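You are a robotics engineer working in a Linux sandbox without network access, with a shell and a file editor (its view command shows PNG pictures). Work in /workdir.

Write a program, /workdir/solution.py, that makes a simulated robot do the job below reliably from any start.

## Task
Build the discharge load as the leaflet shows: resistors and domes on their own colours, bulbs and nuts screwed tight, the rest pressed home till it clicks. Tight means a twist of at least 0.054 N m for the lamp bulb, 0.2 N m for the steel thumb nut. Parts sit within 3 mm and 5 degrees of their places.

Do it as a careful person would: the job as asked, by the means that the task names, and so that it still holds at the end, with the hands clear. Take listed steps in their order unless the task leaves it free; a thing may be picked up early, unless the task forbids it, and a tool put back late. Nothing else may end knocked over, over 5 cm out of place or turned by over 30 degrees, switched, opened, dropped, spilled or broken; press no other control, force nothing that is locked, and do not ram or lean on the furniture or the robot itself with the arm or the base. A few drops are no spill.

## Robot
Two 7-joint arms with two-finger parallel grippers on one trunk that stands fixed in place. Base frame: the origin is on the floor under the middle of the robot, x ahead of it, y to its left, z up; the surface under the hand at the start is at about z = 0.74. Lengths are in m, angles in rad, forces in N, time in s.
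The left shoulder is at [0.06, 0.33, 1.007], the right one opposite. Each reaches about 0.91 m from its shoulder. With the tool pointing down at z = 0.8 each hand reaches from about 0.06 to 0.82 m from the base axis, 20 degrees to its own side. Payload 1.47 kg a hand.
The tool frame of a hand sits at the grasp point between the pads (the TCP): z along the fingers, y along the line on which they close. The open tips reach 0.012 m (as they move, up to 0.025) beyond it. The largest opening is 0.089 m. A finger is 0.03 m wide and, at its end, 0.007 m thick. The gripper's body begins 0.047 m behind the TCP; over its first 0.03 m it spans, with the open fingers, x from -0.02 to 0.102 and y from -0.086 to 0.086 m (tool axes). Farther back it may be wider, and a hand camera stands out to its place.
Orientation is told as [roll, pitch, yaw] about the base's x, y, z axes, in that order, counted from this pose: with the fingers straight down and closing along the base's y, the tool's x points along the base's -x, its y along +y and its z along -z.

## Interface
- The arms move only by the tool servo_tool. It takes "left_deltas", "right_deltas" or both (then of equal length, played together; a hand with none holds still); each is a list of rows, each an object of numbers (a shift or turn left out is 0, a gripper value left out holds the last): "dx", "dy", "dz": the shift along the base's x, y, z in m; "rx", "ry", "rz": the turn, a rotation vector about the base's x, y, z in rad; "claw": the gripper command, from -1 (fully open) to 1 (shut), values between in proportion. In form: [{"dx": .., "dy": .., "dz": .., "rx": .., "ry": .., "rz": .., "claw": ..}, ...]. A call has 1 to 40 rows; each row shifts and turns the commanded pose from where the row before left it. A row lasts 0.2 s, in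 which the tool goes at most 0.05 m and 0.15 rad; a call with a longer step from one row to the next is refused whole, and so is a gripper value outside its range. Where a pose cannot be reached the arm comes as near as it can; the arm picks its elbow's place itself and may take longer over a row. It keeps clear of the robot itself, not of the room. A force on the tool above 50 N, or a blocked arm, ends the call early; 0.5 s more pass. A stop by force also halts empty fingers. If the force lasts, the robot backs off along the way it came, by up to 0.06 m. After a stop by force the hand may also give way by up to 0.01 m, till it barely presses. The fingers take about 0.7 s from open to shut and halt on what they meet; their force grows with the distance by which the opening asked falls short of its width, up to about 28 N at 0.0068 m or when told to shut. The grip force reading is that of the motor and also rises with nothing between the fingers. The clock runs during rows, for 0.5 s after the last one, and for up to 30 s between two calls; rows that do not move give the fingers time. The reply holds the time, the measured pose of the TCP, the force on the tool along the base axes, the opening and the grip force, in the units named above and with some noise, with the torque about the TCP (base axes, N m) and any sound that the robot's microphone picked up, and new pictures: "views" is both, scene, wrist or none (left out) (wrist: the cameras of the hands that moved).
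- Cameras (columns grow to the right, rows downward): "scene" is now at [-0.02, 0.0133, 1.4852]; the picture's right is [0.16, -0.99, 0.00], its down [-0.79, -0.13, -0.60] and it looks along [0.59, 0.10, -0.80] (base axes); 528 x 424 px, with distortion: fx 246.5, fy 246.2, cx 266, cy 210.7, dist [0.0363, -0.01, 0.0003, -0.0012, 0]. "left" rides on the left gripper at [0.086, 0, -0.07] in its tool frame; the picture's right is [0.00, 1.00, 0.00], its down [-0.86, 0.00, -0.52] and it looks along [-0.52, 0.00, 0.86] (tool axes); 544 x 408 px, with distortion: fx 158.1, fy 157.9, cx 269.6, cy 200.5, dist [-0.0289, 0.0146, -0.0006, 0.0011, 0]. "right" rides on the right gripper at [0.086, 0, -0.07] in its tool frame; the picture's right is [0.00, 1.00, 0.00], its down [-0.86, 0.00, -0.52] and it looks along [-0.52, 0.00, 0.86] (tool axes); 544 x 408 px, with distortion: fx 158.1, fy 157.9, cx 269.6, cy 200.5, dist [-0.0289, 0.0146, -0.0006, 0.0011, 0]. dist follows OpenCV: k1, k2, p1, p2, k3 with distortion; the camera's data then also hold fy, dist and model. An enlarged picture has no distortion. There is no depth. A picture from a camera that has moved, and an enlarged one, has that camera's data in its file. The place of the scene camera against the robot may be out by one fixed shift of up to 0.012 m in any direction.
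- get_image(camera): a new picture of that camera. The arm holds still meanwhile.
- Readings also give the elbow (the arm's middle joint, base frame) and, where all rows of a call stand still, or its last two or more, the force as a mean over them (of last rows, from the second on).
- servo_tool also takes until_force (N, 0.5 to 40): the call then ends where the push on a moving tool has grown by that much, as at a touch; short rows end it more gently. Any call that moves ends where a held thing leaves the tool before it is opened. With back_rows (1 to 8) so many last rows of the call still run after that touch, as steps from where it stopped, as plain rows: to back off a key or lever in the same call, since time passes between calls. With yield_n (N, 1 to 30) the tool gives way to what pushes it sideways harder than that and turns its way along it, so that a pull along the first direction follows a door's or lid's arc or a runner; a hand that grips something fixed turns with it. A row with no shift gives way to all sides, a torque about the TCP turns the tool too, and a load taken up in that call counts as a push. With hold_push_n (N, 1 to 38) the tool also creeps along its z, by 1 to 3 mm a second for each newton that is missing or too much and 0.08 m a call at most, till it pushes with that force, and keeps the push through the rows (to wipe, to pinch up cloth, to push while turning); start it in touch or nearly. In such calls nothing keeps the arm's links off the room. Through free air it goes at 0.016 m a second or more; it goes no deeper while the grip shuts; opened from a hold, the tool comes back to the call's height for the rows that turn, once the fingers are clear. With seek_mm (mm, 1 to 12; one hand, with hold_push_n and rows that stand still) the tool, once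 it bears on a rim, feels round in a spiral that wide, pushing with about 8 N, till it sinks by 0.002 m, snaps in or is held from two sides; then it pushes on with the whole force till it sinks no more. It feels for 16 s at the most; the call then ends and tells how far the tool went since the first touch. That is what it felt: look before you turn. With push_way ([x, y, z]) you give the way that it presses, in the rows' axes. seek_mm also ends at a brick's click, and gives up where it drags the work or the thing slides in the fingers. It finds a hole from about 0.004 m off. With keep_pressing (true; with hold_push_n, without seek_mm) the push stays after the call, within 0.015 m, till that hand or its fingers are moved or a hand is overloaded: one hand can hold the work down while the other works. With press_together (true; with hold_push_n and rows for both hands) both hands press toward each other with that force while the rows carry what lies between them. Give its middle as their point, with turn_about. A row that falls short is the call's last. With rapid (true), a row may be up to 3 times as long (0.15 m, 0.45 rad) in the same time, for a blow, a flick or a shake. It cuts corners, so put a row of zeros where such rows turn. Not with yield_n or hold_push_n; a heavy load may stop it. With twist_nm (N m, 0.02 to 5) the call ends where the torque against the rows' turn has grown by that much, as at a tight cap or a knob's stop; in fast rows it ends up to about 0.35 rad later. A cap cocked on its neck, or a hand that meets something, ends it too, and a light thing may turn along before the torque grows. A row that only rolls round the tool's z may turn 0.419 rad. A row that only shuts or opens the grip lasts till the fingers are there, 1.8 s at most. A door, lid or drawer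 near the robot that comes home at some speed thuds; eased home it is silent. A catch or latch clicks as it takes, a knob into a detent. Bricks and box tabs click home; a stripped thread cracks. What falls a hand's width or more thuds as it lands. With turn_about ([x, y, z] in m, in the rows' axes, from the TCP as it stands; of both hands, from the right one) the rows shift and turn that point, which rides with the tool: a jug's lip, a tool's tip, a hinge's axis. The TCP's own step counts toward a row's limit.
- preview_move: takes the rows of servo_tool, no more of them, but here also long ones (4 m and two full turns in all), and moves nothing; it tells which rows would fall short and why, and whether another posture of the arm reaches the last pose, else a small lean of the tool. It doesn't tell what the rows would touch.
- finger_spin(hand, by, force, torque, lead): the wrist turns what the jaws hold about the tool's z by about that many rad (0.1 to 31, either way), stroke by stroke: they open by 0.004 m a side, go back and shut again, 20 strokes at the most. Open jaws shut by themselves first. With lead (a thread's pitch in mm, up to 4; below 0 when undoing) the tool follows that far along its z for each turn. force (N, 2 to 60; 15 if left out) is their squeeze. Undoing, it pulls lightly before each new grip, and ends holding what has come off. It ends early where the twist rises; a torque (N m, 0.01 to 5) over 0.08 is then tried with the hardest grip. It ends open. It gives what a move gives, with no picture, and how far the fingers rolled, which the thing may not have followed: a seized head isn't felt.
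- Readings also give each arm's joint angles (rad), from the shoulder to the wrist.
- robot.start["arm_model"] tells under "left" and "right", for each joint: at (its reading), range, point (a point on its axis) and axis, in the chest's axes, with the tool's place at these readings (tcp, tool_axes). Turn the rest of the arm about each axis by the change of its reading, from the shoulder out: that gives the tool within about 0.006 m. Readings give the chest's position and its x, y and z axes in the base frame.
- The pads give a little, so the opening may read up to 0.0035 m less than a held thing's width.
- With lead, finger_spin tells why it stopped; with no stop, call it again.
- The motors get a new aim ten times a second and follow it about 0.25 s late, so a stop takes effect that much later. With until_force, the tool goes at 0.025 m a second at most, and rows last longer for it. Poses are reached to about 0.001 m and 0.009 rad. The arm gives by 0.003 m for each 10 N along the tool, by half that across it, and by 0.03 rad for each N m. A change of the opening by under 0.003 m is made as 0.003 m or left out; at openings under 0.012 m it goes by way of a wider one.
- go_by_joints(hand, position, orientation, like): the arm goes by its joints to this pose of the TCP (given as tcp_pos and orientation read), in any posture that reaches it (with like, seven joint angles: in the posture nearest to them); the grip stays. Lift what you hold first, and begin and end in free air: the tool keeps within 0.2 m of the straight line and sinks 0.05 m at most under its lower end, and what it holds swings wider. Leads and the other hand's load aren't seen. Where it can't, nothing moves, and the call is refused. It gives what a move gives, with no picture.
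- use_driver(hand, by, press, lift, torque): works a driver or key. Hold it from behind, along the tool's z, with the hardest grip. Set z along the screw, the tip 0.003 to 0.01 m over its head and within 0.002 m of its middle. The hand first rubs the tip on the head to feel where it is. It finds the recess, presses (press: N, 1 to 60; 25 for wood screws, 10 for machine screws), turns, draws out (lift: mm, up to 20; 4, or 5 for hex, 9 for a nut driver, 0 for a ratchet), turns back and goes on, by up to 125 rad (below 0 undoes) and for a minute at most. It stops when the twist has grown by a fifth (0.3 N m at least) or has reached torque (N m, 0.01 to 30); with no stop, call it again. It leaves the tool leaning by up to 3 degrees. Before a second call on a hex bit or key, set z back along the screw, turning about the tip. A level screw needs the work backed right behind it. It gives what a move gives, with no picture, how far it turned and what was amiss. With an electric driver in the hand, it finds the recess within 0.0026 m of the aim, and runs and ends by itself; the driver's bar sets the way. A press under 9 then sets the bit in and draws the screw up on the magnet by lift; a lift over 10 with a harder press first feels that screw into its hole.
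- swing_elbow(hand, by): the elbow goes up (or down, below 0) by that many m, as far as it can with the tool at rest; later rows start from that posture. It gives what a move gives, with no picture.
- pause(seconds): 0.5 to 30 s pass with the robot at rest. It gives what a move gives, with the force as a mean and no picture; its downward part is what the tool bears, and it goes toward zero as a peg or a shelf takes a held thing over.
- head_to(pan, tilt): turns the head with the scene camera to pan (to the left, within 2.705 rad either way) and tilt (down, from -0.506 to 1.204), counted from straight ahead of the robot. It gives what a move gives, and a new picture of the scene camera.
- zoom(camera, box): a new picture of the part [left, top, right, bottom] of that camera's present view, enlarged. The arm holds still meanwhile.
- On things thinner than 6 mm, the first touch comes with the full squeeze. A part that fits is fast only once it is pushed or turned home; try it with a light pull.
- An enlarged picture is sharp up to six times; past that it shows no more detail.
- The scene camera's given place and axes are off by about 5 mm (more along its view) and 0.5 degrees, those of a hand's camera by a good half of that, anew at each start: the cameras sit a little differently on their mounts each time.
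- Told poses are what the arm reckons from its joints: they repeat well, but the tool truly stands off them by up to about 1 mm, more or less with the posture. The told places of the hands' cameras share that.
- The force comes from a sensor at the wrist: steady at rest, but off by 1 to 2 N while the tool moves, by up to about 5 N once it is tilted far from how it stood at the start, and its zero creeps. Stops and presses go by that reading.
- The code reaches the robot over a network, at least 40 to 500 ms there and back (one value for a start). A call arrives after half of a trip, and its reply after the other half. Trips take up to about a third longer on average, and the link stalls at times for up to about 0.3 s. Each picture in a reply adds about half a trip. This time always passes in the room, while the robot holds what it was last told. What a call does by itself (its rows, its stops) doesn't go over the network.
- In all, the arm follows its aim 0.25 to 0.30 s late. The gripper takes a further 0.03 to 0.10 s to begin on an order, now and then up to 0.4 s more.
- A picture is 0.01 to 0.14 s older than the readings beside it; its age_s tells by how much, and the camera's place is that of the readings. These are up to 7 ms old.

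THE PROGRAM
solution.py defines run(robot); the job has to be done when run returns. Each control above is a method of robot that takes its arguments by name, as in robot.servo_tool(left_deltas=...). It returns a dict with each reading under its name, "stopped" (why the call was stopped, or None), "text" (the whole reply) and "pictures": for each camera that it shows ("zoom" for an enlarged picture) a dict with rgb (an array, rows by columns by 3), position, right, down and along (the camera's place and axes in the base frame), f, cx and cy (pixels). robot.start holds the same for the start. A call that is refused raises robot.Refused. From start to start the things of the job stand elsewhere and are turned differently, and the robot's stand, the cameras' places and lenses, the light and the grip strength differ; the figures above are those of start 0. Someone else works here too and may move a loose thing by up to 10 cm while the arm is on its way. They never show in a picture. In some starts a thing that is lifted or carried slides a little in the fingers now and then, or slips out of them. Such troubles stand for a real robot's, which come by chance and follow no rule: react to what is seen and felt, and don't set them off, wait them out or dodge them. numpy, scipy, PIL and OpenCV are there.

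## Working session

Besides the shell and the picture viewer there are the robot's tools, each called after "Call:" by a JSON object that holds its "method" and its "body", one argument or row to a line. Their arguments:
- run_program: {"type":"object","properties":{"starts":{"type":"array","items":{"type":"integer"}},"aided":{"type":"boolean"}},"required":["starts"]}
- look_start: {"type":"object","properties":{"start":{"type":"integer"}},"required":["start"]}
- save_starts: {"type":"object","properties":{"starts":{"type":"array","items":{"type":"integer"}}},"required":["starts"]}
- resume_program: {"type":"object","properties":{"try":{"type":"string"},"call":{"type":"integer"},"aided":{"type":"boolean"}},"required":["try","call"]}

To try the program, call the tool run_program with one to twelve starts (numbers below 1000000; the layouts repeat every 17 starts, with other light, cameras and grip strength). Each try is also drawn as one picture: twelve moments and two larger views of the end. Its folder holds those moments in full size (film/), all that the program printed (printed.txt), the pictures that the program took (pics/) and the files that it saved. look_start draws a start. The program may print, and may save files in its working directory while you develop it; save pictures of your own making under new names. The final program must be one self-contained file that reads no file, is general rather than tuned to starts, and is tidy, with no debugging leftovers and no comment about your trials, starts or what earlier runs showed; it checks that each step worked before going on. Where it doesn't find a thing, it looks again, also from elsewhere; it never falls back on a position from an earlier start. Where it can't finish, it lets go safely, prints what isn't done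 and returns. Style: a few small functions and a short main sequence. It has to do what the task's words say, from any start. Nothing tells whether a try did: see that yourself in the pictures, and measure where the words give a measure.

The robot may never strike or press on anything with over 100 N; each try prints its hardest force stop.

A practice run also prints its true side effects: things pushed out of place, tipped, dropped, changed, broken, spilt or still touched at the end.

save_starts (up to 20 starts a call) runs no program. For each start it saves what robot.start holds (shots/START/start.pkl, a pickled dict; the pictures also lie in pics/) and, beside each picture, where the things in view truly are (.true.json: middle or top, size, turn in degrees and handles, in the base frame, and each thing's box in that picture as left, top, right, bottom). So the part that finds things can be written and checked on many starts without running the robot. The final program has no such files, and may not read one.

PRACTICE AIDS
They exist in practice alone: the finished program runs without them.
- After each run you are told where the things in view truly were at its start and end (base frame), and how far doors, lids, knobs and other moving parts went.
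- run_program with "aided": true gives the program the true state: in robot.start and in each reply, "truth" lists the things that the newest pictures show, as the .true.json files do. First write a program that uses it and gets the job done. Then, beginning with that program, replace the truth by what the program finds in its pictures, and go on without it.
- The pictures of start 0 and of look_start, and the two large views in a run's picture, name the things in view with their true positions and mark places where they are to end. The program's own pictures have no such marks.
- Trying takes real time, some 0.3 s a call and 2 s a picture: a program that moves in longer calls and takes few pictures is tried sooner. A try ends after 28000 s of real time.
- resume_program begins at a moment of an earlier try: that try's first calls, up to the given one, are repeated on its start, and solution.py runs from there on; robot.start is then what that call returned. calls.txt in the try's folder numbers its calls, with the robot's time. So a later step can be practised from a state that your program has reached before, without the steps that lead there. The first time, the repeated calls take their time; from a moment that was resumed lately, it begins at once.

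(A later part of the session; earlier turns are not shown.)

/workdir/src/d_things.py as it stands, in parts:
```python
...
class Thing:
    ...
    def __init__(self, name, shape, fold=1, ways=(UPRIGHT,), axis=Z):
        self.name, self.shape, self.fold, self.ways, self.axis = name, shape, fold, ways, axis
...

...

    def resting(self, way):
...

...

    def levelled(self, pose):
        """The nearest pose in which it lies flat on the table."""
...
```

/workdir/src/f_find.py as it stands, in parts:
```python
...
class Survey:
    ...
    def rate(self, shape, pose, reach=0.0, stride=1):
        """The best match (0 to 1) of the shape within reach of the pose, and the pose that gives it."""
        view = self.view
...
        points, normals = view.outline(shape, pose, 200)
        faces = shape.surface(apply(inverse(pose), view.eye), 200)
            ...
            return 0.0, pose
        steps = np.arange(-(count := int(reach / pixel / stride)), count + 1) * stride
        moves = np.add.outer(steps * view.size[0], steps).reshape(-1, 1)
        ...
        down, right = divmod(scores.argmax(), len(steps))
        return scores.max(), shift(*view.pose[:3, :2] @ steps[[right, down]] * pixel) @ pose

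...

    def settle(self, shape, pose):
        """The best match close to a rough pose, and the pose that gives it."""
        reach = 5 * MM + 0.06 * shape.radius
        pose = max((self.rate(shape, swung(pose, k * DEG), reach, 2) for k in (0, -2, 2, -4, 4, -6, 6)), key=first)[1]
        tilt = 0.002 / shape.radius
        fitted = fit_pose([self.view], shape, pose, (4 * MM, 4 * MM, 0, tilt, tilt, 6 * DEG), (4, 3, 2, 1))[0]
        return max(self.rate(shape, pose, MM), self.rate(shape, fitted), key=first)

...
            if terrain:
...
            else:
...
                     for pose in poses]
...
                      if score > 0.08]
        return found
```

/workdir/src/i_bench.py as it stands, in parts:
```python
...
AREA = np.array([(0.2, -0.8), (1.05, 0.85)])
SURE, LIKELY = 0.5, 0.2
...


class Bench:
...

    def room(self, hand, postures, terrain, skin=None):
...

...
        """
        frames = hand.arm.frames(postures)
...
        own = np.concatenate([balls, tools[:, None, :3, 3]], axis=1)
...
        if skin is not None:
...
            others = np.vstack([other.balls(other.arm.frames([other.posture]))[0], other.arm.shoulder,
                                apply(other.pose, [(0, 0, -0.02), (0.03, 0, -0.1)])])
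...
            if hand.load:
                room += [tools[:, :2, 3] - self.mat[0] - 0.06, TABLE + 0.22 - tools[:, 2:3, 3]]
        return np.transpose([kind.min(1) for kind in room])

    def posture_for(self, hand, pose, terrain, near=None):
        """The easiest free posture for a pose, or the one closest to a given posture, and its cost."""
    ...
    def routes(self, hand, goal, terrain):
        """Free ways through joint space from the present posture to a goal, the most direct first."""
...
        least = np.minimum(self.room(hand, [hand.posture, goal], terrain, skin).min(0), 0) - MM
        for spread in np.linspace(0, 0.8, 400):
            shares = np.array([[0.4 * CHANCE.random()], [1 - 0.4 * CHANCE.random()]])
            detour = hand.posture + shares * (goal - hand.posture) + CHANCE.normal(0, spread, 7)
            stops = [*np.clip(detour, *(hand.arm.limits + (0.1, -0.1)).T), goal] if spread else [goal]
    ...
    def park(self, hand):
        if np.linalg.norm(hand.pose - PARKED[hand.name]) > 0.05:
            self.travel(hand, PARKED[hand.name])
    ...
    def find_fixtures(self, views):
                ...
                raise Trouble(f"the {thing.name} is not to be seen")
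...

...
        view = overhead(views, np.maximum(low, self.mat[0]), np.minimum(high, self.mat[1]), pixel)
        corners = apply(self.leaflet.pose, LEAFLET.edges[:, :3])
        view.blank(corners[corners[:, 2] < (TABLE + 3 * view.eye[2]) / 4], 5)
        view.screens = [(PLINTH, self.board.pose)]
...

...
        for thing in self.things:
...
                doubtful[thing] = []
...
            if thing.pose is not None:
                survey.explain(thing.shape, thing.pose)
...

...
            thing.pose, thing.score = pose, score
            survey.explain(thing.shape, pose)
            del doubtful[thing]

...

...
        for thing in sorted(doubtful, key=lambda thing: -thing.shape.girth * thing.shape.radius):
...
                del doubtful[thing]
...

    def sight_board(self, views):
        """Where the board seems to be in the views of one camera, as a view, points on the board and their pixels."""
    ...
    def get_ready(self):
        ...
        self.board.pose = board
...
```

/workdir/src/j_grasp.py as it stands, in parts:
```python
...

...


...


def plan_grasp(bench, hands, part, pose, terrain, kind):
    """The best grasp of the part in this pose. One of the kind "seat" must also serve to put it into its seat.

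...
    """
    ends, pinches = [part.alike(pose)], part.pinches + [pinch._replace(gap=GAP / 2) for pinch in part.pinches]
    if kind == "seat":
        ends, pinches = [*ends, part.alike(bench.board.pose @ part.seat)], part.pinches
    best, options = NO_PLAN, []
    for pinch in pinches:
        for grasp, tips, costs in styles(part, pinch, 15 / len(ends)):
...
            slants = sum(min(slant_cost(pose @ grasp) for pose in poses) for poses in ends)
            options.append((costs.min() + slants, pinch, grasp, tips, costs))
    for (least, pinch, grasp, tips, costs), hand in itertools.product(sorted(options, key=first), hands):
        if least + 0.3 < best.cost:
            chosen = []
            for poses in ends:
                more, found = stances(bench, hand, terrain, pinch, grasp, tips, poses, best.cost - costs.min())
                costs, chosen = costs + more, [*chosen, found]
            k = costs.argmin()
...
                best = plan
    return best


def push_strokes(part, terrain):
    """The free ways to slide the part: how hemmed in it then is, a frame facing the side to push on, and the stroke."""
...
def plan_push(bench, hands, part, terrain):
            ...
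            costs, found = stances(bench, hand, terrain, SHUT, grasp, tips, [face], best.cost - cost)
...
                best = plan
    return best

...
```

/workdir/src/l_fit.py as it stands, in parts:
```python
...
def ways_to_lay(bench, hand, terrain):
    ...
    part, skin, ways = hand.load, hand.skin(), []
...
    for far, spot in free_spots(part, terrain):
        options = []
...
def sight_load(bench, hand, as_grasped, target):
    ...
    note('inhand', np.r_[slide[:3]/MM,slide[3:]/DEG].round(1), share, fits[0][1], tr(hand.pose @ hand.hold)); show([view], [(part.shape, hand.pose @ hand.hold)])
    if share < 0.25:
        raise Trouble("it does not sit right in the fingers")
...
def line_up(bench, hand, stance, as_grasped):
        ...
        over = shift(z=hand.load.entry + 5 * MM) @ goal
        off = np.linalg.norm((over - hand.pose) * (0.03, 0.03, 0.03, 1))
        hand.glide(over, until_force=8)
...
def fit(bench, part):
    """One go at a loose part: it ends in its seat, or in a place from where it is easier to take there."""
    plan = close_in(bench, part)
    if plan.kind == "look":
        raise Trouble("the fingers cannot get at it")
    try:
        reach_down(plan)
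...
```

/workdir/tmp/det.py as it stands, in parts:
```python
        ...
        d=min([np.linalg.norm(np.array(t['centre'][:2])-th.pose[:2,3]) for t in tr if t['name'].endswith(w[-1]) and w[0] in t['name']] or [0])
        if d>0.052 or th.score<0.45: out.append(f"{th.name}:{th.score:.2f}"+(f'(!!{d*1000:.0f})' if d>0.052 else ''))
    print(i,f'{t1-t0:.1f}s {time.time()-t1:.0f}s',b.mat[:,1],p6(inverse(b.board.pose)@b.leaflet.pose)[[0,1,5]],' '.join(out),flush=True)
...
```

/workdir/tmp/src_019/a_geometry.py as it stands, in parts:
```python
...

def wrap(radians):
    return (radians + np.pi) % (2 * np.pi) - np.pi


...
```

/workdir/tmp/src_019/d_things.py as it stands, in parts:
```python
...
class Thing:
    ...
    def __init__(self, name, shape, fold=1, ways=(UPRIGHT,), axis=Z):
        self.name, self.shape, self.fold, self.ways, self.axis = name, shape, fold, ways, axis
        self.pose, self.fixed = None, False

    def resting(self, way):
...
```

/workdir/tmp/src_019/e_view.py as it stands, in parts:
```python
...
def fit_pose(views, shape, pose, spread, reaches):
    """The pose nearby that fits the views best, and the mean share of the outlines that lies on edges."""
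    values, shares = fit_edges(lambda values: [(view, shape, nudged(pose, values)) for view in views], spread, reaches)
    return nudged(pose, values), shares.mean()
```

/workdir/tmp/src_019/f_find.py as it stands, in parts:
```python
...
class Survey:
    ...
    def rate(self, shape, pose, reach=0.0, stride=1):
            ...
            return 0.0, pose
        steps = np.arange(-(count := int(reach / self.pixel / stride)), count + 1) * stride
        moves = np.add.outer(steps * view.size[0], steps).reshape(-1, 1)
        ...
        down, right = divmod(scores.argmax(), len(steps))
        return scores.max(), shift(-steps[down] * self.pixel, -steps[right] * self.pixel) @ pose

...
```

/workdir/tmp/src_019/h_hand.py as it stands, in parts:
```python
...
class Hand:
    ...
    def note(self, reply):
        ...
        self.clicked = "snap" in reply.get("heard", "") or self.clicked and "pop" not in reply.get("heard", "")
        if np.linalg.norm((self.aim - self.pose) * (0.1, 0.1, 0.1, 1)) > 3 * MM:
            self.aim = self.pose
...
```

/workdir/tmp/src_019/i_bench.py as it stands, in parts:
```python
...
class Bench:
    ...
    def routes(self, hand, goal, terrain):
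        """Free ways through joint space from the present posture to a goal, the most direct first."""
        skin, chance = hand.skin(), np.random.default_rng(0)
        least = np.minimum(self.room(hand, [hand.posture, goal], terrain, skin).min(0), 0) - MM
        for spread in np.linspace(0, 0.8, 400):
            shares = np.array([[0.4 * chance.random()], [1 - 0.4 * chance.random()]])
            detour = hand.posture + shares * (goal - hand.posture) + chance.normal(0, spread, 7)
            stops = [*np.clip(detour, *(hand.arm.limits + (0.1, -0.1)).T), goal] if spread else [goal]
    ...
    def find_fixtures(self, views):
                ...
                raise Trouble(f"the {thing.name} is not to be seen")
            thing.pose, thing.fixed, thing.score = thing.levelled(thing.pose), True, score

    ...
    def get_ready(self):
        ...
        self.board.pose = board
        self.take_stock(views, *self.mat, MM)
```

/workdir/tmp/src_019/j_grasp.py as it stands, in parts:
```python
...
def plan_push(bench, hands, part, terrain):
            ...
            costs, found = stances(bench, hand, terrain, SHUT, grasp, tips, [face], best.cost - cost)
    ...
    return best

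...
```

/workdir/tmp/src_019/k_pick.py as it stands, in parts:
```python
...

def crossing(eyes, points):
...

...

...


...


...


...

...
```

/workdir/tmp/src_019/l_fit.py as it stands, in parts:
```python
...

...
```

```bash
cd /workdir && cp -r src tmp/src_019 && python - <<'E'
import sys; sys.path.insert(0,'tools')
from ed import ed
ed('d_things',
'self.pose, self.fixed = None, False\n',
'''self.pose, self.fixed, self.score, self.false_leads = None, False, 0.0, []

    def trust(self, pose):
        """What a sighting in this place is worth, after the close looks there that did not bear one out."""
        return 0.6 ** sum(np.linalg.norm((pose - lead)[:2, 3]) < 0.025 for lead in self.false_leads)
''',
'    def levelled(self',
'''    def tumbles(self):
        """The thing turned every way about the origin."""
        for tilt in np.arange(0, 91 if self.axis is Y else 181, 22.5) * DEG:
            for yaw, roll in itertools.product(np.linspace(0, 360, int(1 + 18 * np.sin(tilt)), endpoint=False),
                                               np.arange(0, 360 / self.fold, 22.5)):
                yield (turn(Z * yaw * DEG) @ turn(Y * tilt) @ turn(Z * roll * DEG)
                       @ turn(np.cross(self.axis, Z) * np.pi / 2))

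    def levelled(self''')
ed('f_find',
'''        view = self.view
        points, normals''','''        view = self.view
        pixel = (pose[:3, 3] - view.eye) @ view.pose[:3, 2] / view.focal
        points, normals''',
'int(reach / self.pixel / stride)','int(reach / pixel / stride)',
'shift(-steps[down] * self.pixel, -steps[right] * self.pixel) @ pose','shift(*view.pose[:3, :2] @ steps[[right, down]] * pixel) @ pose',
('    def settle',''),
'''    def settle(self, shape, pose):
        """The best match close to a rough pose, and the pose that gives it."""
        reach = 5 * MM + 0.06 * shape.radius
        pose = max((self.rate(shape, swung(pose, k * DEG), reach, 2) for k in (0, -2, 2, -4, 4, -6, 6)), key=first)[1]
        tilt = 0.002 / shape.radius
        fitted = fit_pose([self.view], shape, pose, (4 * MM, 4 * MM, 0, tilt, tilt, 6 * DEG), (4, 3, 2, 1))[0]
        return max(self.rate(shape, pose, MM), self.rate(shape, fitted), key=first)

    def seek(self, thing, terrain=None):
        """The best matches of the thing, each with its pose: at rest on the mat, or else turned any way on the terrain."""
        shape, view, found = thing.shape, self.view, []
        for pixel in self.seeds(shape.colour, shape.girth, 4 if terrain else 6):
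            if terrain:
                sight = view.on_level(pixel, TABLE + np.arange(100, 0, -1)[:, None] * MM)
                place = sight[np.argmax(terrain.clearance(sight, 3) < np.ptp(shape.corners, axis=0).min() / 2 + MM)]
                poses = [shift(*place) @ way for way in thing.tumbles()]
            else:
                poses = [shift(*view.on_level(pixel, rest[2, 3])[:2]) @ rest for rest in thing.rests()]
            rough = [self.rate(shape, pose, 0.5 * shape.radius + 3 * MM, 2 + int(shape.radius / self.pixel / 50))
                     for pose in poses]
            found += [self.settle(shape, pose) for score, pose in sorted(rough, key=first)[-2 - len(poses) // 90:]
                      if score > 0.08]
        return found
''')
ed('i_bench',
('    def room','    def posture_for'),
'''    def room(self, hand, postures, terrain, skin=None):
        """How far the arm keeps from each kind of obstacle, less a margin.

        With points on its hand given, those count too, and so does the other arm.
        """
        frames = hand.arm.frames(postures)
        balls, tools = hand.balls(frames), frames[:, 6] @ hand.arm.tool
        own = np.concatenate([balls, tools[:, None, :3, 3]], axis=1)
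        room = [terrain.clearance(balls[:, 3:], 60) - 0.06, self.wall - 0.09 - balls[..., 1], own[:, 5:, 0] - 0.12]
        if skin is not None:
            skin, other = skin @ tools[:, :3, :3].transpose(0, 2, 1) + tools[:, None, :3, 3], self.other(hand)
            others = np.vstack([other.balls(other.arm.frames([other.posture]))[0], other.arm.shoulder,
                                apply(other.pose, [(0, 0, -0.02), (0.03, 0, -0.1)])])
            room += [terrain.clearance(skin, 20) - 0.025, self.wall - 0.03 - skin[..., 1],
                     np.linalg.norm(own[:, :, None] - others, axis=3).min(2) - 0.18]
            if hand.load:
                room += [tools[:, :2, 3] - self.mat[0] - 0.06, TABLE + 0.22 - tools[:, 2:3, 3]]
        return np.transpose([kind.min(1) for kind in room])

''',
'skin, chance = hand.skin(), np.random.default_rng(0)','skin = hand.skin()',
'[[0.4 * chance.random()], [1 - 0.4 * chance.random()]]','[[0.4 * CHANCE.random()], [1 - 0.4 * CHANCE.random()]]',
'chance.normal','CHANCE.normal',
'SURE, LIKELY = 0.5, 0.2\n','SURE, LIKELY = 0.5, 0.2\nCHANCE = np.random.default_rng(0)\n',
('    def take_stock','    def sight_board'),
'''    def survey(self, views, low, high, pixel):
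        view = overhead(views, np.maximum(low, self.mat[0]), np.minimum(high, self.mat[1]), pixel)
        corners = apply(self.leaflet.pose, LEAFLET.edges[:, :3])
        view.blank(corners[corners[:, 2] < (TABLE + 3 * view.eye[2]) / 4], 5)
        view.screens = [(PLINTH, self.board.pose)]
        return Survey(view)

    def check_places(self, survey):
        """Confirm the things that are still where they were. Returns the others, each with its leads so far."""
        doubtful = {}
        for thing in self.things:
            if thing.pose is None and all(hand.load is not thing for hand in self.hands):
                doubtful[thing] = []
            elif thing.pose is not None and not thing.fixed and survey.view.frames(thing.shape, thing.pose):
                thing.score, thing.pose = survey.settle(thing.shape, thing.pose)
                if thing.score * thing.trust(thing.pose) < SURE:
                    doubtful[thing], thing.pose = [(1.3, thing.pose)], None
            if thing.pose is not None:
                survey.explain(thing.shape, thing.pose)
        return doubtful

    def take_stock(self, survey, wanted=None):
        """Bring up to date where the loose things in a survey are, taking most pains over the one that is wanted."""
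        def accept(score, thing, pose):
            thing.pose, thing.score = pose, score
            survey.explain(thing.shape, pose)
            del doubtful[thing]

        def best_lead(things):
            return max(((favour * thing.trust(pose) * score, thing, pose) for thing in things
                        for favour, pose in doubtful[thing] if favour * (score := survey.rate(thing.shape, pose)[0]) > LIKELY),
                       key=first, default=(0,))

        doubtful = self.check_places(survey)
        for thing in sorted(doubtful, key=lambda thing: -thing.shape.girth * thing.shape.radius):
            expected = doubtful[thing] or wanted in (None, thing)
            doubtful[thing] = doubtful[thing] + [(1, pose) for _, pose in survey.seek(thing)]
            if (lead := best_lead([thing]))[0] > SURE:
                accept(*lead)
            elif not expected:
                del doubtful[thing]
        if wanted in doubtful:
            doubtful[wanted] += [(0.85, pose) for _, pose in survey.seek(wanted, self.terrain())]
        while (lead := best_lead(doubtful))[0]:
            accept(*lead)

''',
'self.take_stock(views, *self.mat, MM)','self.take_stock(self.survey(views, *self.mat, MM))',
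'thing.pose, thing.fixed, thing.score = thing.levelled(thing.pose), True, score','thing.pose, thing.fixed = thing.levelled(thing.pose), True')
ed('j_grasp',
('def plan_grasp','def push_strokes'),
'''def workable(bench, plan, terrain):
    """Whether the arm gets to both ends of a plan, and into the free air over them."""
    return all(bench.posture_for(plan.hand, shift(z=height) @ stance.tool, terrain, stance.posture)[0] < 0.9
               for stance in (plan.start, plan.end) for height in (0, 0.08))


def best_rest(part, found, grasp):
    """How the part is best laid down from this grasp, and at what cost: as it lies well, or else as it was found."""
    rests = [(rank / 2, pose) for rank, way in enumerate(part.ways) for pose in part.alike(part.resting(way))]
    rests.append((4, part.resting(shift(*-found[:3, 3]) @ found)))
    return min(((cost + slant_cost(pose @ grasp), pose) for cost, pose in rests), key=first)


def plan_grasp(bench, hands, part, pose, terrain, kind):
    """The best grasp of the part in this pose. One of the kind "seat" must also serve to put it into its seat.

    After misses, chance has a say, so that the same grasp is not tried over and over.
    """
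    ends, pinches = [part.alike(pose)], part.pinches + [pinch._replace(gap=GAP / 2) for pinch in part.pinches]
    if kind == "seat":
        ends, pinches = [*ends, part.alike(bench.board.pose @ part.seat)], part.pinches
    best, options = NO_PLAN, []
    for pinch in pinches:
        for grasp, tips, costs in styles(part, pinch, 15 / len(ends)):
            costs = costs + min(part.misses, 3) * CHANCE.random() + (kind == "aside" and best_rest(part, pose, grasp)[0])
            slants = sum(min(slant_cost(pose @ grasp) for pose in poses) for poses in ends)
            options.append((costs.min() + slants, pinch, grasp, tips, costs))
    for (least, pinch, grasp, tips, costs), hand in itertools.product(sorted(options, key=first), hands):
        if least + 0.3 < best.cost:
            chosen = []
            for poses in ends:
                more, found = stances(bench, hand, terrain, pinch, grasp, tips, poses, best.cost - costs.min())
                costs, chosen = costs + more, [*chosen, found]
            k = costs.argmin()
            if costs[k] < best.cost and workable(bench, plan := Plan(costs[k], kind, hand, pinch, chosen[0][k], chosen[-1][k]), terrain):
                best = plan
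    return best


''',
'''            best = min(best, Plan(cost + costs.max(), "push", hand, SHUT, found[0], found[-1]), key=first)
''','''            plan = Plan(cost + costs.max(), "push", hand, SHUT, found[0], found[-1])
            if plan.cost < best.cost and workable(bench, plan, terrain):
                best = plan
''')
ed('l_fit',
('    as_found = part.resting','    for far, spot'),
'''    rest = best_rest(part, part.found, inverse(hand.hold))[1]
''')
E
grep -n "take_stock" src/*.py tmp/det.py; cat tools/ba.py | head -20
```

```text
src/i_bench.py:160:    def take_stock(self, survey, wanted=None):
src/i_bench.py:235:        self.take_stock(self.survey(views, *self.mat, MM))
src/k_pick.py:42:    bench.take_stock([hand.look(middle, 0.14)], middle[:2] - 0.2, middle[:2] + 0.2, 0.7 * MM)
src/m_job.py:7:    bench.take_stock(bench.overview(), *bench.mat, MM)
src/m_job.py:13:                bench.take_stock([hand.look((*middle, TABLE), 0.22)], middle - 0.3, middle + 0.3, MM)
tmp/det.py:11:    b.find_fixtures(views); t1=time.time(); v=b.take_stock(views,*b.mat,MM)
from lib import *
class PShape(Shape):
    @staticmethod
    def edge_samples(hull, step):
        rows=[]
        for face,(corners,others) in enumerate(zip(hull.simplices,hull.neighbors)):
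            for k,other in enumerate(others):
                first,second=hull.equations[[face,other],:3]; ia,ib=np.delete(corners,k); a,b=hull.points[[ia,ib]]; L=np.linalg.norm(b-a)
                if other>face and first@second<0.9999 and L>0.3*MM:
                    c=int(np.ceil(L/step)); rows+=[[*(a+(b-a)*(i+.5)/c),*(b-a)/L,*first,*second,ia,ib,(i+.5)/c] for i in range(c)]
        return np.array(rows)
class P(dict):
    __getattr__=dict.__getitem__
def ba(build,params,sight,spread,reaches,step=2,pspread=3):
    """sight(values)->[(view,pose)]"""
    params=P(params); keys=list(params); spread=np.asarray(spread,float); x=np.zeros(len(spread)); p0=np.array([params[k] for k in keys],float); dp=np.zeros(len(keys))
    for reach in reaches:
        params=P(zip(keys,p0+dp*pspread)); sol=build(params); S=PShape(sol,step)
        V=np.concatenate([s[1] for s in sol])*MM; first=np.cumsum([0]+[len(s[1]) for s in sol])
        dV=[np.concatenate([s[1] for s in build(P({**params,k:params[k]+1e-3*pspread}))])*MM-V for k in keys]
```

```bash
cd /workdir && python - <<'E'
import sys; sys.path.insert(0,'tools')
from ed import ed
ed('l_fit',
'''    rest = best_rest(part, part.found, inverse(hand.hold))[1]
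''','''    rest = best_rest(part, part.found, inverse(hand.hold))[1]
    rest = shift(z=TABLE - apply(rest @ inverse(hand.hold), skin)[:, 2].min()) @ rest
''',
'''    plan = close_in(bench, part)
    if plan.kind == "look":
        raise Trouble("the fingers cannot get at it")
''','''    part.false_leads.append(part.pose)
    plan = close_in(bench, part)
    if plan.kind == "look":
        raise Trouble("the fingers cannot get at it")
    part.false_leads.pop()
''')
ed('e_view','''and the mean share of the outlines that lies on edges."""''','''and the share of its outlines that lies on edges."""''',
'shares.mean()','shares.prod() ** (1 / len(views))')
ed('k_pick',
('def crossing','def likeliest'),'',
('def refine','def reach_down'),
'''def refine(part, views):
    """The part's pose in two close views, and how well it fits: flat on the mat, unless raised or tilted fits better."""
    def fitted(pose, spread=(4 * MM, 4 * MM, 4 * MM, 15 * DEG, 15 * DEG, 15 * DEG)):
        return fit_pose(views, part.shape, pose, spread, (4, *FINE))[::-1]

    flat = fitted(part.levelled(likeliest(part, part.pose, views[:1])), (3 * MM, 3 * MM, MM, DEG, DEG, 6 * DEG))
    best = fitted(flat[1])
    if best[0] < 0.65:
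        middle = part.pose[:3, 3]
        sight = views[0].on_level(views[0].project(middle), middle[2] + np.arange(-24, 31, 6)[:, None] * MM)
        best = max(best, *(fitted(shift(*place - middle) @ part.pose) for place in sight[sight[:, 2] > TABLE]), key=first)
        for tilt in (0.4, 0.2):
            best = max((fitted(nudged(best[1], (0, 0, 0, x, y, 0))) for x in (0, -tilt, tilt) for y in (0, -tilt, tilt)), key=first)
    share, pose = best if best[0] > flat[0] + 0.03 else flat
    pose = likeliest(part, pose, views)
    note('refined', part.name, p6(pose), flat[0], best[0], part.score, tr(pose)); show(views, [(part.shape, pose)])
    return pose, share


def stand_off(bench, plan, misses):
    """Bring the hand to a place above and beside its grasp: at first behind it, if the arm can get there."""
    hand, tool = plan.hand, plan.start.tool
    back = unit((0.3 * unit(hand.arm.shoulder - tool[:3, 3]) - tool[:3, 2]) * (1, 1, 0))
    bench.park(bench.other(hand))
    hand.grip(max(0.07, plan.pinch.width + 2 * GAP))
    for height, veer in itertools.product((0.1, 0.05), np.roll((0, 60, -60, 120, -120, 180), -(misses % 3))):
        if bench.reaches(hand, shift(*apply(turn(Z * veer * DEG), 0.08 * back) + height * Z) @ tool, plan.start.posture):
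            return
    raise Trouble("the hand cannot get a good look at it")


def observe(bench, hand, part):
    """Take stock around a part from where the hand is. Returns a close view of it."""
    middle = part.pose[:3, 3]
    bench.take_stock(bench.survey([hand.look(middle, 0.14)], middle[:2] - 0.2, middle[:2] + 0.2, 0.7 * MM), part)
    if part.pose is None:
        raise Trouble("it is no longer where it was")
    return hand.look(part.pose[:3, 3], part.shape.radius + 0.015)


def close_in(bench, part):
    """Bring a hand over the part, looking at it from two places on the way. Returns the plan for moving it."""
    plan, planned_for = choose_plan(bench, part, bench.hands), part.pose
    stand_off(bench, plan, part.misses)
    hand, from_aside = plan.hand, observe(bench, plan.hand, part)
    if apart(part.pose, planned_for) > 0.01:
        plan = choose_plan(bench, part, [hand])
    for again in range(4):
        bench.travel(hand, plan.start.tool, plan.start.posture)
        pose, share = refine(part, [from_aside, hand.look(part.pose[:3, 3], part.shape.radius + 0.025)])
        if share < 0.35:
            raise Trouble("it does not look like that part")
        before, part.pose = part.pose, pose
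        if not again or min(apart(alike, before) for alike in part.alike(pose)) > 2 * MM:
            plan = choose_plan(bench, part, [hand])
        if np.linalg.norm(turn_between(hand.pose, plan.start.tool)) < 0.3:
            return plan
    raise Trouble("it does not keep still")


''')
ed('a_geometry','def wrap(radians):\n    return (radians + np.pi) % (2 * np.pi) - np.pi\n',
'''def apart(first, second, lever=0.01):
    """How far two poses are from each other, with their turn counted at about this lever."""
    return np.linalg.norm((first - second) * (lever, lever, lever, 1))
''')
ed('h_hand','np.linalg.norm((self.aim - self.pose) * (0.1, 0.1, 0.1, 1))','apart(self.aim, self.pose, 0.1)')
ed('l_fit','np.linalg.norm((over - hand.pose) * (0.03, 0.03, 0.03, 1))','apart(over, hand.pose, 0.03)')
ed('i_bench','np.linalg.norm(hand.pose - PARKED[hand.name]) > 0.05','apart(hand.pose, PARKED[hand.name], 1) > 0.05')
ed('m_job',('def search','def do_step'),
'''def surveys(bench):
    """The whole mat as the head camera sees it, and then as the hands' cameras see it from place to place."""
    yield bench.survey(bench.overview(), *bench.mat, MM)
    for y, x in itertools.product(np.arange(bench.mat[0, 1] + 0.1, bench.wall - 0.1, 0.2), (0.4, 0.67)):
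        hand, middle = bench.hands[int(y < 0)], np.array([x + 0.07, y])
        bench.park(bench.other(hand))
        if bench.reaches(hand, shift(x, y, TABLE + 0.17) @ turn(-Y * 0.4) @ OUTWARD):
            yield bench.survey([hand.look((*middle, TABLE), 0.22)], middle - 0.3, middle + 0.3, MM)


def search(bench, part):
    """Look for a lost part until it is plainly seen, or else go by the best sighting."""
    best = 0, None
    for survey in surveys(bench):
        part.pose = None
        bench.take_stock(survey, part)
        if part.pose is not None:
            best = max(best, (part.score, part.pose), key=first); note('search', p6(part.pose), part.score)
        if best[0] > 0.35:
            break
    part.pose = best[1]
    if part.pose is None:
        raise Trouble("it is nowhere to be seen")


''','''                if part.pose is None:
                    search''','''                if part.pose is None or not part.placed and part.trust(part.pose) < 0.5:
                    search''')
E
grep -n "wrap(" src/*.py
sed -i 's/v=b.take_stock(views,\*b.mat,MM)/S=b.survey(views,*b.mat,MM); b.take_stock(S); v=S.view/; s/if d>0.052 or th.score<0.45/if d>0.052 or 0<th.score<0.45/' tmp/det.py
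(OMP_NUM_THREADS=1 python tmp/det.py 0 1 2 3 4 5 6 7 8 > tmp/d1.txt 2>&1 &  OMP_NUM_THREADS=1 python tmp/det.py 9 10 11 12 13 14 15 16 > tmp/d2.txt 2>&1; wait); cat tmp/d1.txt tmp/d2.txt
```

```text
0 5.0s 9s [-0.47  0.75] [227.31 -37.17   2.14] relay:0.42 stand:NONE
1 5.2s 9s [-0.61  0.6 ] [190.8   58.51  -1.84] fuse:0.43 stand:NONE
2 4.9s 8s [-0.67  0.55] [179.14  21.25   0.64] green resistor:0.40 stand:0.20
3 4.9s 9s [-0.63  0.6 ] [235.55 -15.92   1.37] fuse:0.41 fuse:0.32 stand:NONE
4 4.6s 8s [-0.56  0.64] [216.6   63.74  -0.45] stand:NONE
5 4.8s 9s [-0.51  0.68] [211.64  43.75   6.68] brown resistor:0.25(!!238) stand:NONE
6 4.7s 9s [-0.62  0.59] [193.97 -95.25   0.45] stand:NONE
7 4.7s 9s [-0.57  0.65] [219.73 -32.18  -2.  ] fuse:0.32 stand:NONE
8 5.3s 10s [-0.58  0.64] [223.92  85.05   0.51] stand:NONE
9 4.8s 9s [-0.56  0.68] [229.35  73.97  -2.99] fuse:0.43 stand:NONE
10 5.2s 9s [-0.7   0.49] [210.2   32.51  -0.15] green resistor:0.34 fuse:0.45 stand:NONE
11 4.6s 8s [-0.5  0.7] [192.33  37.91  -2.06] stand:NONE
12 4.6s 8s [-0.58  0.65] [196.77  -5.03  -2.  ] stand:NONE
13 4.6s 8s [-0.58  0.63] [233.88  46.84  -1.59] fuse:0.40 relay:0.33 stand:NONE
14 4.3s 9s [-0.61  0.61] [221.05  37.68  -3.25] stand:NONE
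15 4.6s 9s [-0.61  0.6 ] [210.8  102.     1.51] stand:NONE
16 5.0s 9s [-0.48  0.73] [181.31 -75.23   1.06] link plug:0.34 stand:0.21
```

```bash
cd /workdir && python - <<'E'
import sys; sys.path.insert(0,'tools')
from ed import ed
ed('l_fit',
'''    part.false_leads.append(part.pose)
    plan = close_in(bench, part)
    if plan.kind == "look":
        raise Trouble("the fingers cannot get at it")
    part.false_leads.pop()
''','''    lead = part.pose
    try:
        plan = close_in(bench, part)
    except Trouble:
        part.false_leads.append(lead if part.pose is None else part.pose)
        raise
''')
ed('k_pick','''        if np.linalg.norm(turn_between(hand.pose, plan.start.tool)) < 0.3:
''','''        if plan.kind == "look":
            raise Trouble("the fingers cannot get at it")
        if np.linalg.norm(turn_between(hand.pose, plan.start.tool)) < 0.3:
''')
E
grep -n "TROUBLE\|=====" runs/015_start58/notes.txt | tail -22 | cut -c1-120; grep -n "TROUBLE\|=====" runs/012_start51/notes.txt | tail -22 | cut -c1-120; ls runs/015_start58/state* | tail -12 | tr '\n' ' '
```

```text
16:[61] ===== relay 7
40:[106] ===== link plug 8
48:[128] ===== link plug 9
56:[151] ===== link plug 8
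80:[195] ===== link plug 9
96:[232] TROUBLE it is not in its seat
97:[232] ===== link plug 9
100:[241] TROUBLE it is no longer where it was
101:[241] ===== link plug 9
103:[266] TROUBLE it is no longer where it was
104:[266] ===== link plug 9
106:[291] TROUBLE it is no longer where it was
107:[291] ===== link plug 9
109:[316] TROUBLE it is no longer where it was
110:[316] ===== link plug 9
112:[341] TROUBLE it is no longer where it was
113:[341] ===== link plug 9
115:[366] TROUBLE it is no longer where it was
16:[63] ===== green resistor 0
33:[94] ===== brown resistor 1
50:[125] ===== blue resistor 2
71:[163] ===== bulb 3
94:[205] ===== bulb 4
102:[230] ===== fuse 5
123:[268] ===== fuse 6
144:[306] ===== bulb 4
167:[353] ===== relay 7
198:[402] TROUBLE it does not go home
199:[402] ===== link plug 8
222:[444] TROUBLE it does not go home
223:[444] ===== link plug 9
231:[464] ===== relay 7
252:[501] TROUBLE it slipped from the fingers
253:[501] ===== link plug 8
261:[534] ===== link plug 9
runs/015_start58/state0128.pkl runs/015_start58/state0151.pkl runs/015_start58/state0178.pkl runs/015_start58/state0188.pkl runs/015_start58/state0195.pkl runs/015_start58/state0223.pkl runs/015_start58/state0232.pkl runs/015_start58/state0241.pkl runs/015_start58/state0266.pkl runs/015_start58/state0291.pkl runs/015_start58/state0316.pkl runs/015_start58/state0341.pkl 
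```

```bash
cd /workdir && cat > tmp/t1.py <<'E'
exec(open('tools/at.py').read())
note=print; show=lambda *a:None; tr=lambda p:''
run='015_start58'; b=bench_at(run,241); part=b.parts[9]; L=runlog(run)[1]
zs=zooms(run,232,266); print([(z,L[z-1][1]['camera']) for z in zs])
ims=[]
sc=[logview(run,z)[0] for z in zs if L[z-1][1]['camera']=='scene']
t=time.time(); S=b.survey(sc,*b.mat,MM); b.take_stock(S,part); print(time.time()-t,p6(part.pose),part.score); S.view.screens=[]; ims.append(draw(S.view,[(part.shape,part.pose)],3,(500,400)))
for z in (zs[-1],241):
    v=logview(run,z)[0]; m=part.pose[:2,3]
    t=time.time(); S=b.survey([v],m-.2,m+.2,.7*MM); b.take_stock(S,part); print(time.time()-t,p6(part.pose),part.score); S.view.screens=[]; ims.append(draw(S.view,[(part.shape,part.pose)],3,(500,400)))
vs=[logview(run,241)[0],logview(run,232)[0]]
t=time.time(); pose,share=refine(part,vs); print(time.time()-t)
ims+=[draw(v,[(part.shape,pose)],2,(500,400)) for v in vs]
mont(ims,'tmp/a.png',3)
E
python tmp/t1.py
```

```text
[(232, 'right'), (236, 'right'), (238, 'right'), (241, 'right'), (245, 'scene'), (246, 'scene'), (247, 'scene'), (248, 'scene'), (249, 'scene'), (250, 'scene'), (251, 'scene'), (255, 'right'), (258, 'right'), (261, 'right'), (266, 'right')]
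3.7485053539276123 [ 586.73 -115.63  771.      0.      0.     -4.  ] 0.34426987
0.5945835113525391 [ 578.9  -112.52  771.     -0.22    1.23   -8.78] 0.59032816
1.7090015411376953 [ 569.16 -124.77  769.    -24.68  -24.87 -176.13] 0.20854782
refined link plug [ 566.92 -120.84  771.1   -34.3    -8.48 -176.07] 0.17220128885337563 0.4543602731302628 0.20854782 
0.3823971748352051
```

View /workdir/tmp/a.png

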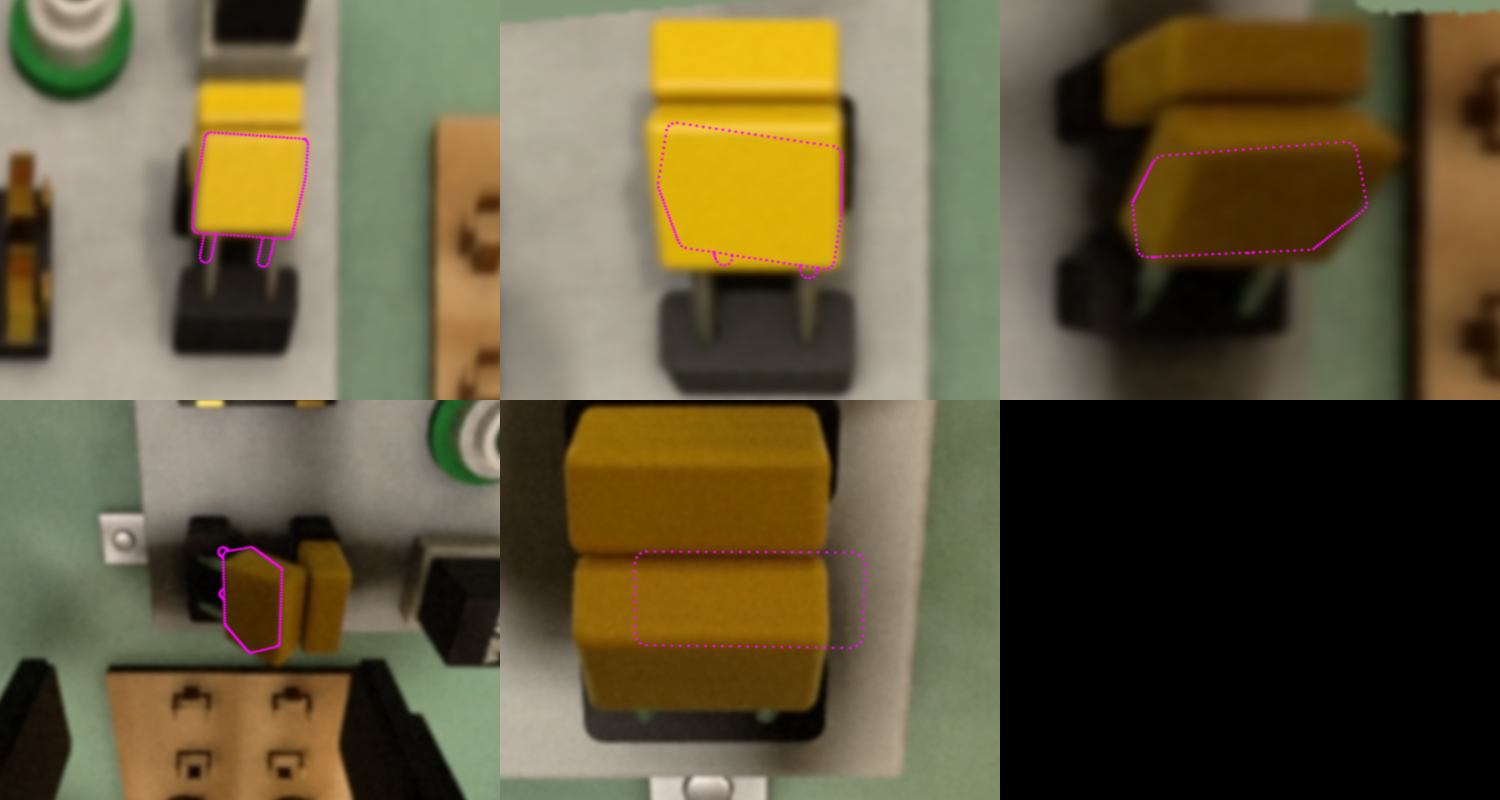

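```bash
cd /workdir && python - <<'E'
import sys; sys.path.insert(0,'tools')
from ed import ed
ed('k_pick',
('def likeliest','def stand_off'),
'''def odd_poses(part, surveys):
    """The poses, of all heights and turned any way, that best suit the surveys of two close views."""
    (aside, above), view, shape = surveys, surveys[0].view, part.shape

    def along_sight(pose, step):
        places = view.on_level(view.project(pose[:3, 3]), np.arange(TABLE + step / 2, TABLE + 0.11, step)[:, None])
        return [shift(*place - pose[:3, 3]) @ pose for place in places]

    rough = [aside.rate(shape, shift(*pose[:3, 3]) @ way, 0.5 * shape.radius, 2)
             for pose in along_sight(part.pose, 0.028) for way in part.tumbles()]
    both = []
    for score, pose in sorted(rough, key=first)[-120:]:
        other, pose = max((above.rate(shape, moved, 3 * MM, 2) for moved in along_sight(pose, 4 * MM)
                           if apart(moved, pose) < 0.03), key=first)
        both.append((score * other, pose))
    return [pose for _, pose in sorted(both, key=first)[-40:]]


def refine(bench, part, views):
    """The part's pose in two close views, and how well it fits: flat on the mat, unless raised or tilted fits better."""
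    middle = part.pose[:2, 3]
    surveys = [Survey(overhead([view], middle - 0.17, middle + 0.17, 0.7 * MM)) for view in views]
    for survey, thing in itertools.product(surveys, bench.things):
        if thing.pose is not None and thing is not part:
            survey.explain(thing.shape, thing.pose)

    def fitted(rough, spread=(4 * MM, 4 * MM, 4 * MM, 15 * DEG, 15 * DEG, 15 * DEG)):
        pose, share = fit_pose(views, part.shape, rough, spread, (4, *FINE))
        looks = np.prod([survey.rate(part.shape, pose)[0] for survey in surveys])
        return share * looks ** 0.15, share, pose

    flat = max((fitted(pose, (3 * MM, 3 * MM, MM, DEG, DEG, 6 * DEG)) for pose in part.lookalikes(part.levelled(part.pose))), key=first)
    best = fitted(flat[2])
    if best[0] < 0.55:
        best = max(best, *map(fitted, odd_poses(part, surveys)), key=first)
        best = max(best, *map(fitted, part.lookalikes(best[2])), key=first)
    score, share, pose = best if best[0] > flat[0] + 0.03 else flat
    note('refined', part.name, p6(pose), np.array([*flat[:2], *best[:2], part.score]).round(2), tr(pose)); show(views, [(part.shape, pose)])
    return pose, score


''',
'refine(part, [from_aside, hand.look(part.pose[:3, 3], part.shape.radius + 0.025)])','refine(bench, part, [from_aside, hand.look(part.pose[:3, 3], part.shape.radius + 0.03)])',
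'share < 0.35','share < 0.25')
E
cat > tmp/t1.py <<'E'
exec(open('tools/at.py').read())
note=print; show=lambda *a:None; tr=lambda p:''
ims=[]
def go(b,part,vs):
    t=time.time(); pose,share=refine(b,part,vs); print(time.time()-t)
    ims.extend(draw(v,[(part.shape,pose)],2,(400,400)) for v in vs)
run='015_start58'; b=bench_at(run,241); part=b.parts[9]; part.pose=T6(578.9,-112.5,771,0,0,-8)
go(b,part,[logview(run,266)[0],logview(run,232)[0]])
go(b,part,[logview(run,266)[0],logview(run,241)[0]])
run='019_start52'; b=bench_at(run,166); part=b.parts[3]; m=part.pose[:2,3]
b.take_stock(b.survey([logview(run,166)[0]],m-.2,m+.2,.7*MM),part); print(p6(part.pose),part.score)
go(b,part,[logview(run,168)[0],logview(run,171)[0]])
go(b,part,[logview(run,168)[0],logview(run,187)[0]])
mont(ims,'tmp/a.png',4)
E
python tmp/t1.py
```

```text
refined link plug [ 564.52 -112.82  788.33    0.43   46.49   -0.23] [0.09 0.18 0.5  0.63 0.  ] 
6.785658359527588
refined link plug [ 566.73 -112.87  790.38    0.87   49.21    1.16] [0.05 0.11 0.5  0.68 0.  ] 
6.785181522369385
[ 522.91 -361.41  751.     23.08   83.02  -25.07] 0.6487477
refined bulb [ 521.5  -362.74  758.26   21.28   88.94  -26.19] [0.21 0.32 0.52 0.69 0.65] 
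3.3867416381835938
refined bulb [ 521.49 -362.77  759.31   23.93   88.24  -23.73] [0.11 0.23 0.32 0.5  0.65] 
3.1980905532836914
```

View /workdir/tmp/a.png

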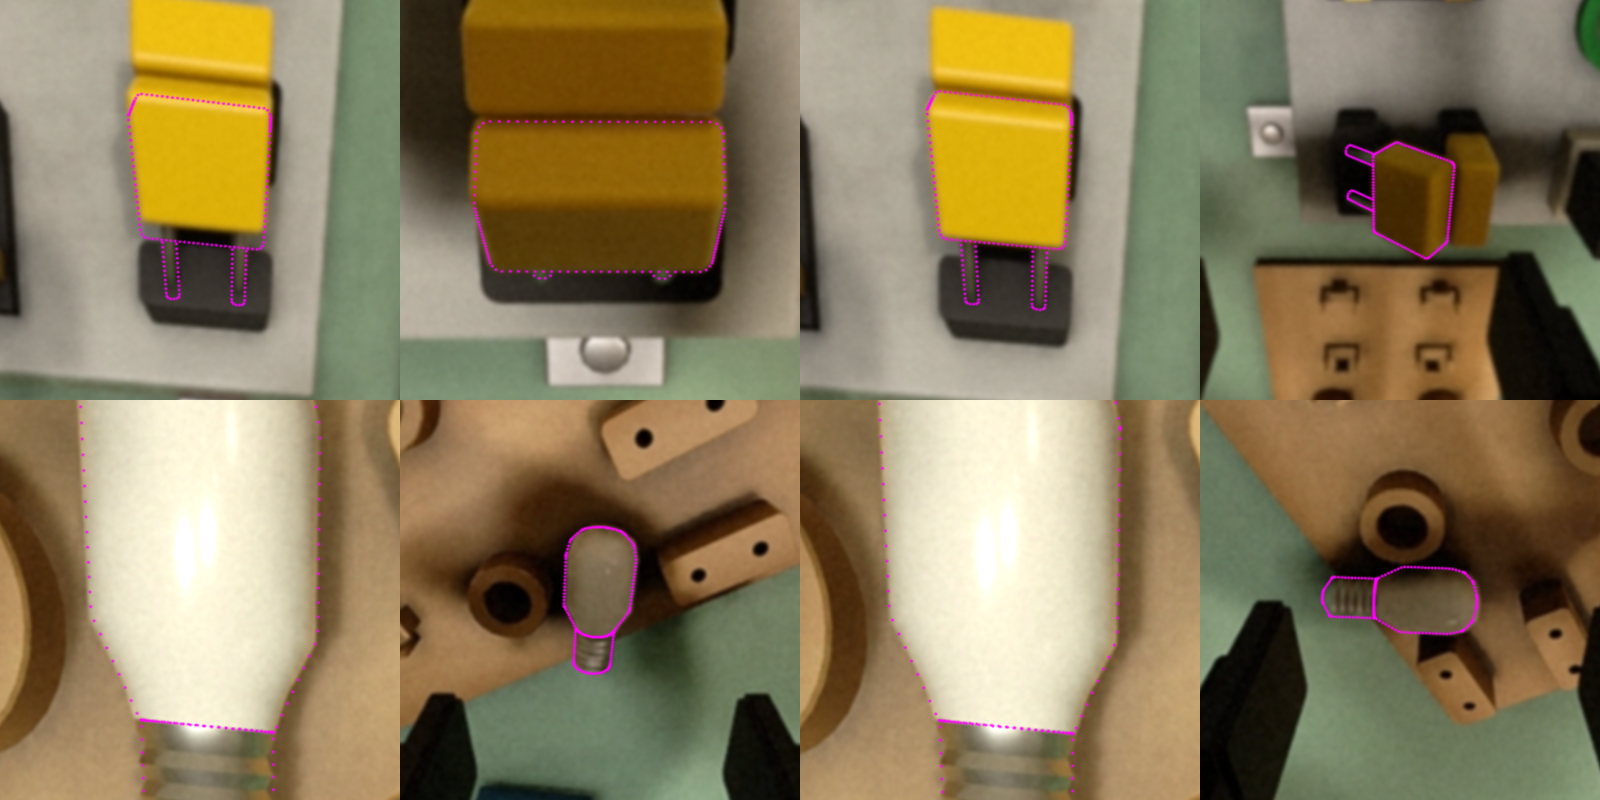

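```bash
cd /workdir && python - <<'E'
import sys; sys.path.insert(0,'tools')
from ed import ed
ed('f_find',
('                place = sight[np.argmax','            else:'),
'''                thickness = np.ptp(shape.corners, axis=0).min()
                levels = {np.argmax(terrain.clearance(sight, margin) < thickness / 2 + 4 * MM) for margin in (0, 12)}
                poses = [shift(*sight[level]) @ way for level in levels for way in thing.tumbles()]
''','np.arange(100, 0, -1)','np.arange(110, 0, -4)','len(poses) // 90','len(poses) // 120')
E
cat > exp/drop.py <<'E'
_insert, _do_step, DROPPED = insert, do_step, set()
def insert(bench, hand, stance):
    part = hand.load
    if part in DROPPED: return _insert(bench, hand, stance)
    DROPPED.add(part)
    for _ in range(9):
        if bench.reaches(hand, shift(*CHANCE.uniform(-0.05, 0.02, 1), *CHANCE.uniform(-0.05, 0.05, 1)) @ stance.tool, stance.posture): break
    note('DROP', p6(hand.pose @ hand.hold)); hand.load = None; hand.grip(hand.width + 0.01); hand.rest()
    raise Trouble('dropped on purpose')
def do_step(bench, parts):
    try: _do_step(bench, parts)
    except Trouble as t: note('STEP FAILED', t); print(t)
def hook(b):
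    b.steps = b.steps[:3] if b.board.pose[1, 3] < -0.02 else b.steps[3:] + b.steps[2:3]
E
tools/mk.sh exp/drop.py; for i in 2 4; do python -c "
import json;t=json.load(open('shots/$i/pics/000_scene.true.json'));print(t.keys())"; done; grep aligned runs/018_start53/notes.txt | cut -c1-80; python - <<'E'
import pickle
print([(i,round(pickle.load(open(f'/workdir/tmp/lay{i}.pkl','rb'))[1][0][1,3],3)) for i in range(17)])
E
```

```text
dict_keys(['time_s', 'things'])
dict_keys(['time_s', 'things'])
[31] aligned [603.5 -63.6 739.8  -0.1   0.    0. ] [-0.5  1.7  3.4 -0.1 -0.2 -0.
[51] aligned [603.9 -62.6 740.3   0.   -0.    0.2] [-0.7  1.3  4.5 -0.1  0.1  0.
[53] aligned [603.9 -62.6 740.   -0.    0.    0.2] [ 3.9  0.8  8.1 -0.5  0.2 -0.
[(0, np.float64(0.138)), (1, np.float64(-0.005)), (2, np.float64(-0.058)), (3, np.float64(-0.012)), (4, np.float64(0.04)), (5, np.float64(0.086)), (6, np.float64(-0.013)), (7, np.float64(0.041)), (8, np.float64(0.033)), (9, np.float64(0.056)), (10, np.float64(-0.107)), (11, np.float64(0.099)), (12, np.float64(0.033)), (13, np.float64(0.029)), (14, np.float64(-0.002)), (15, np.float64(-0.009)), (16, np.float64(0.13))]
```

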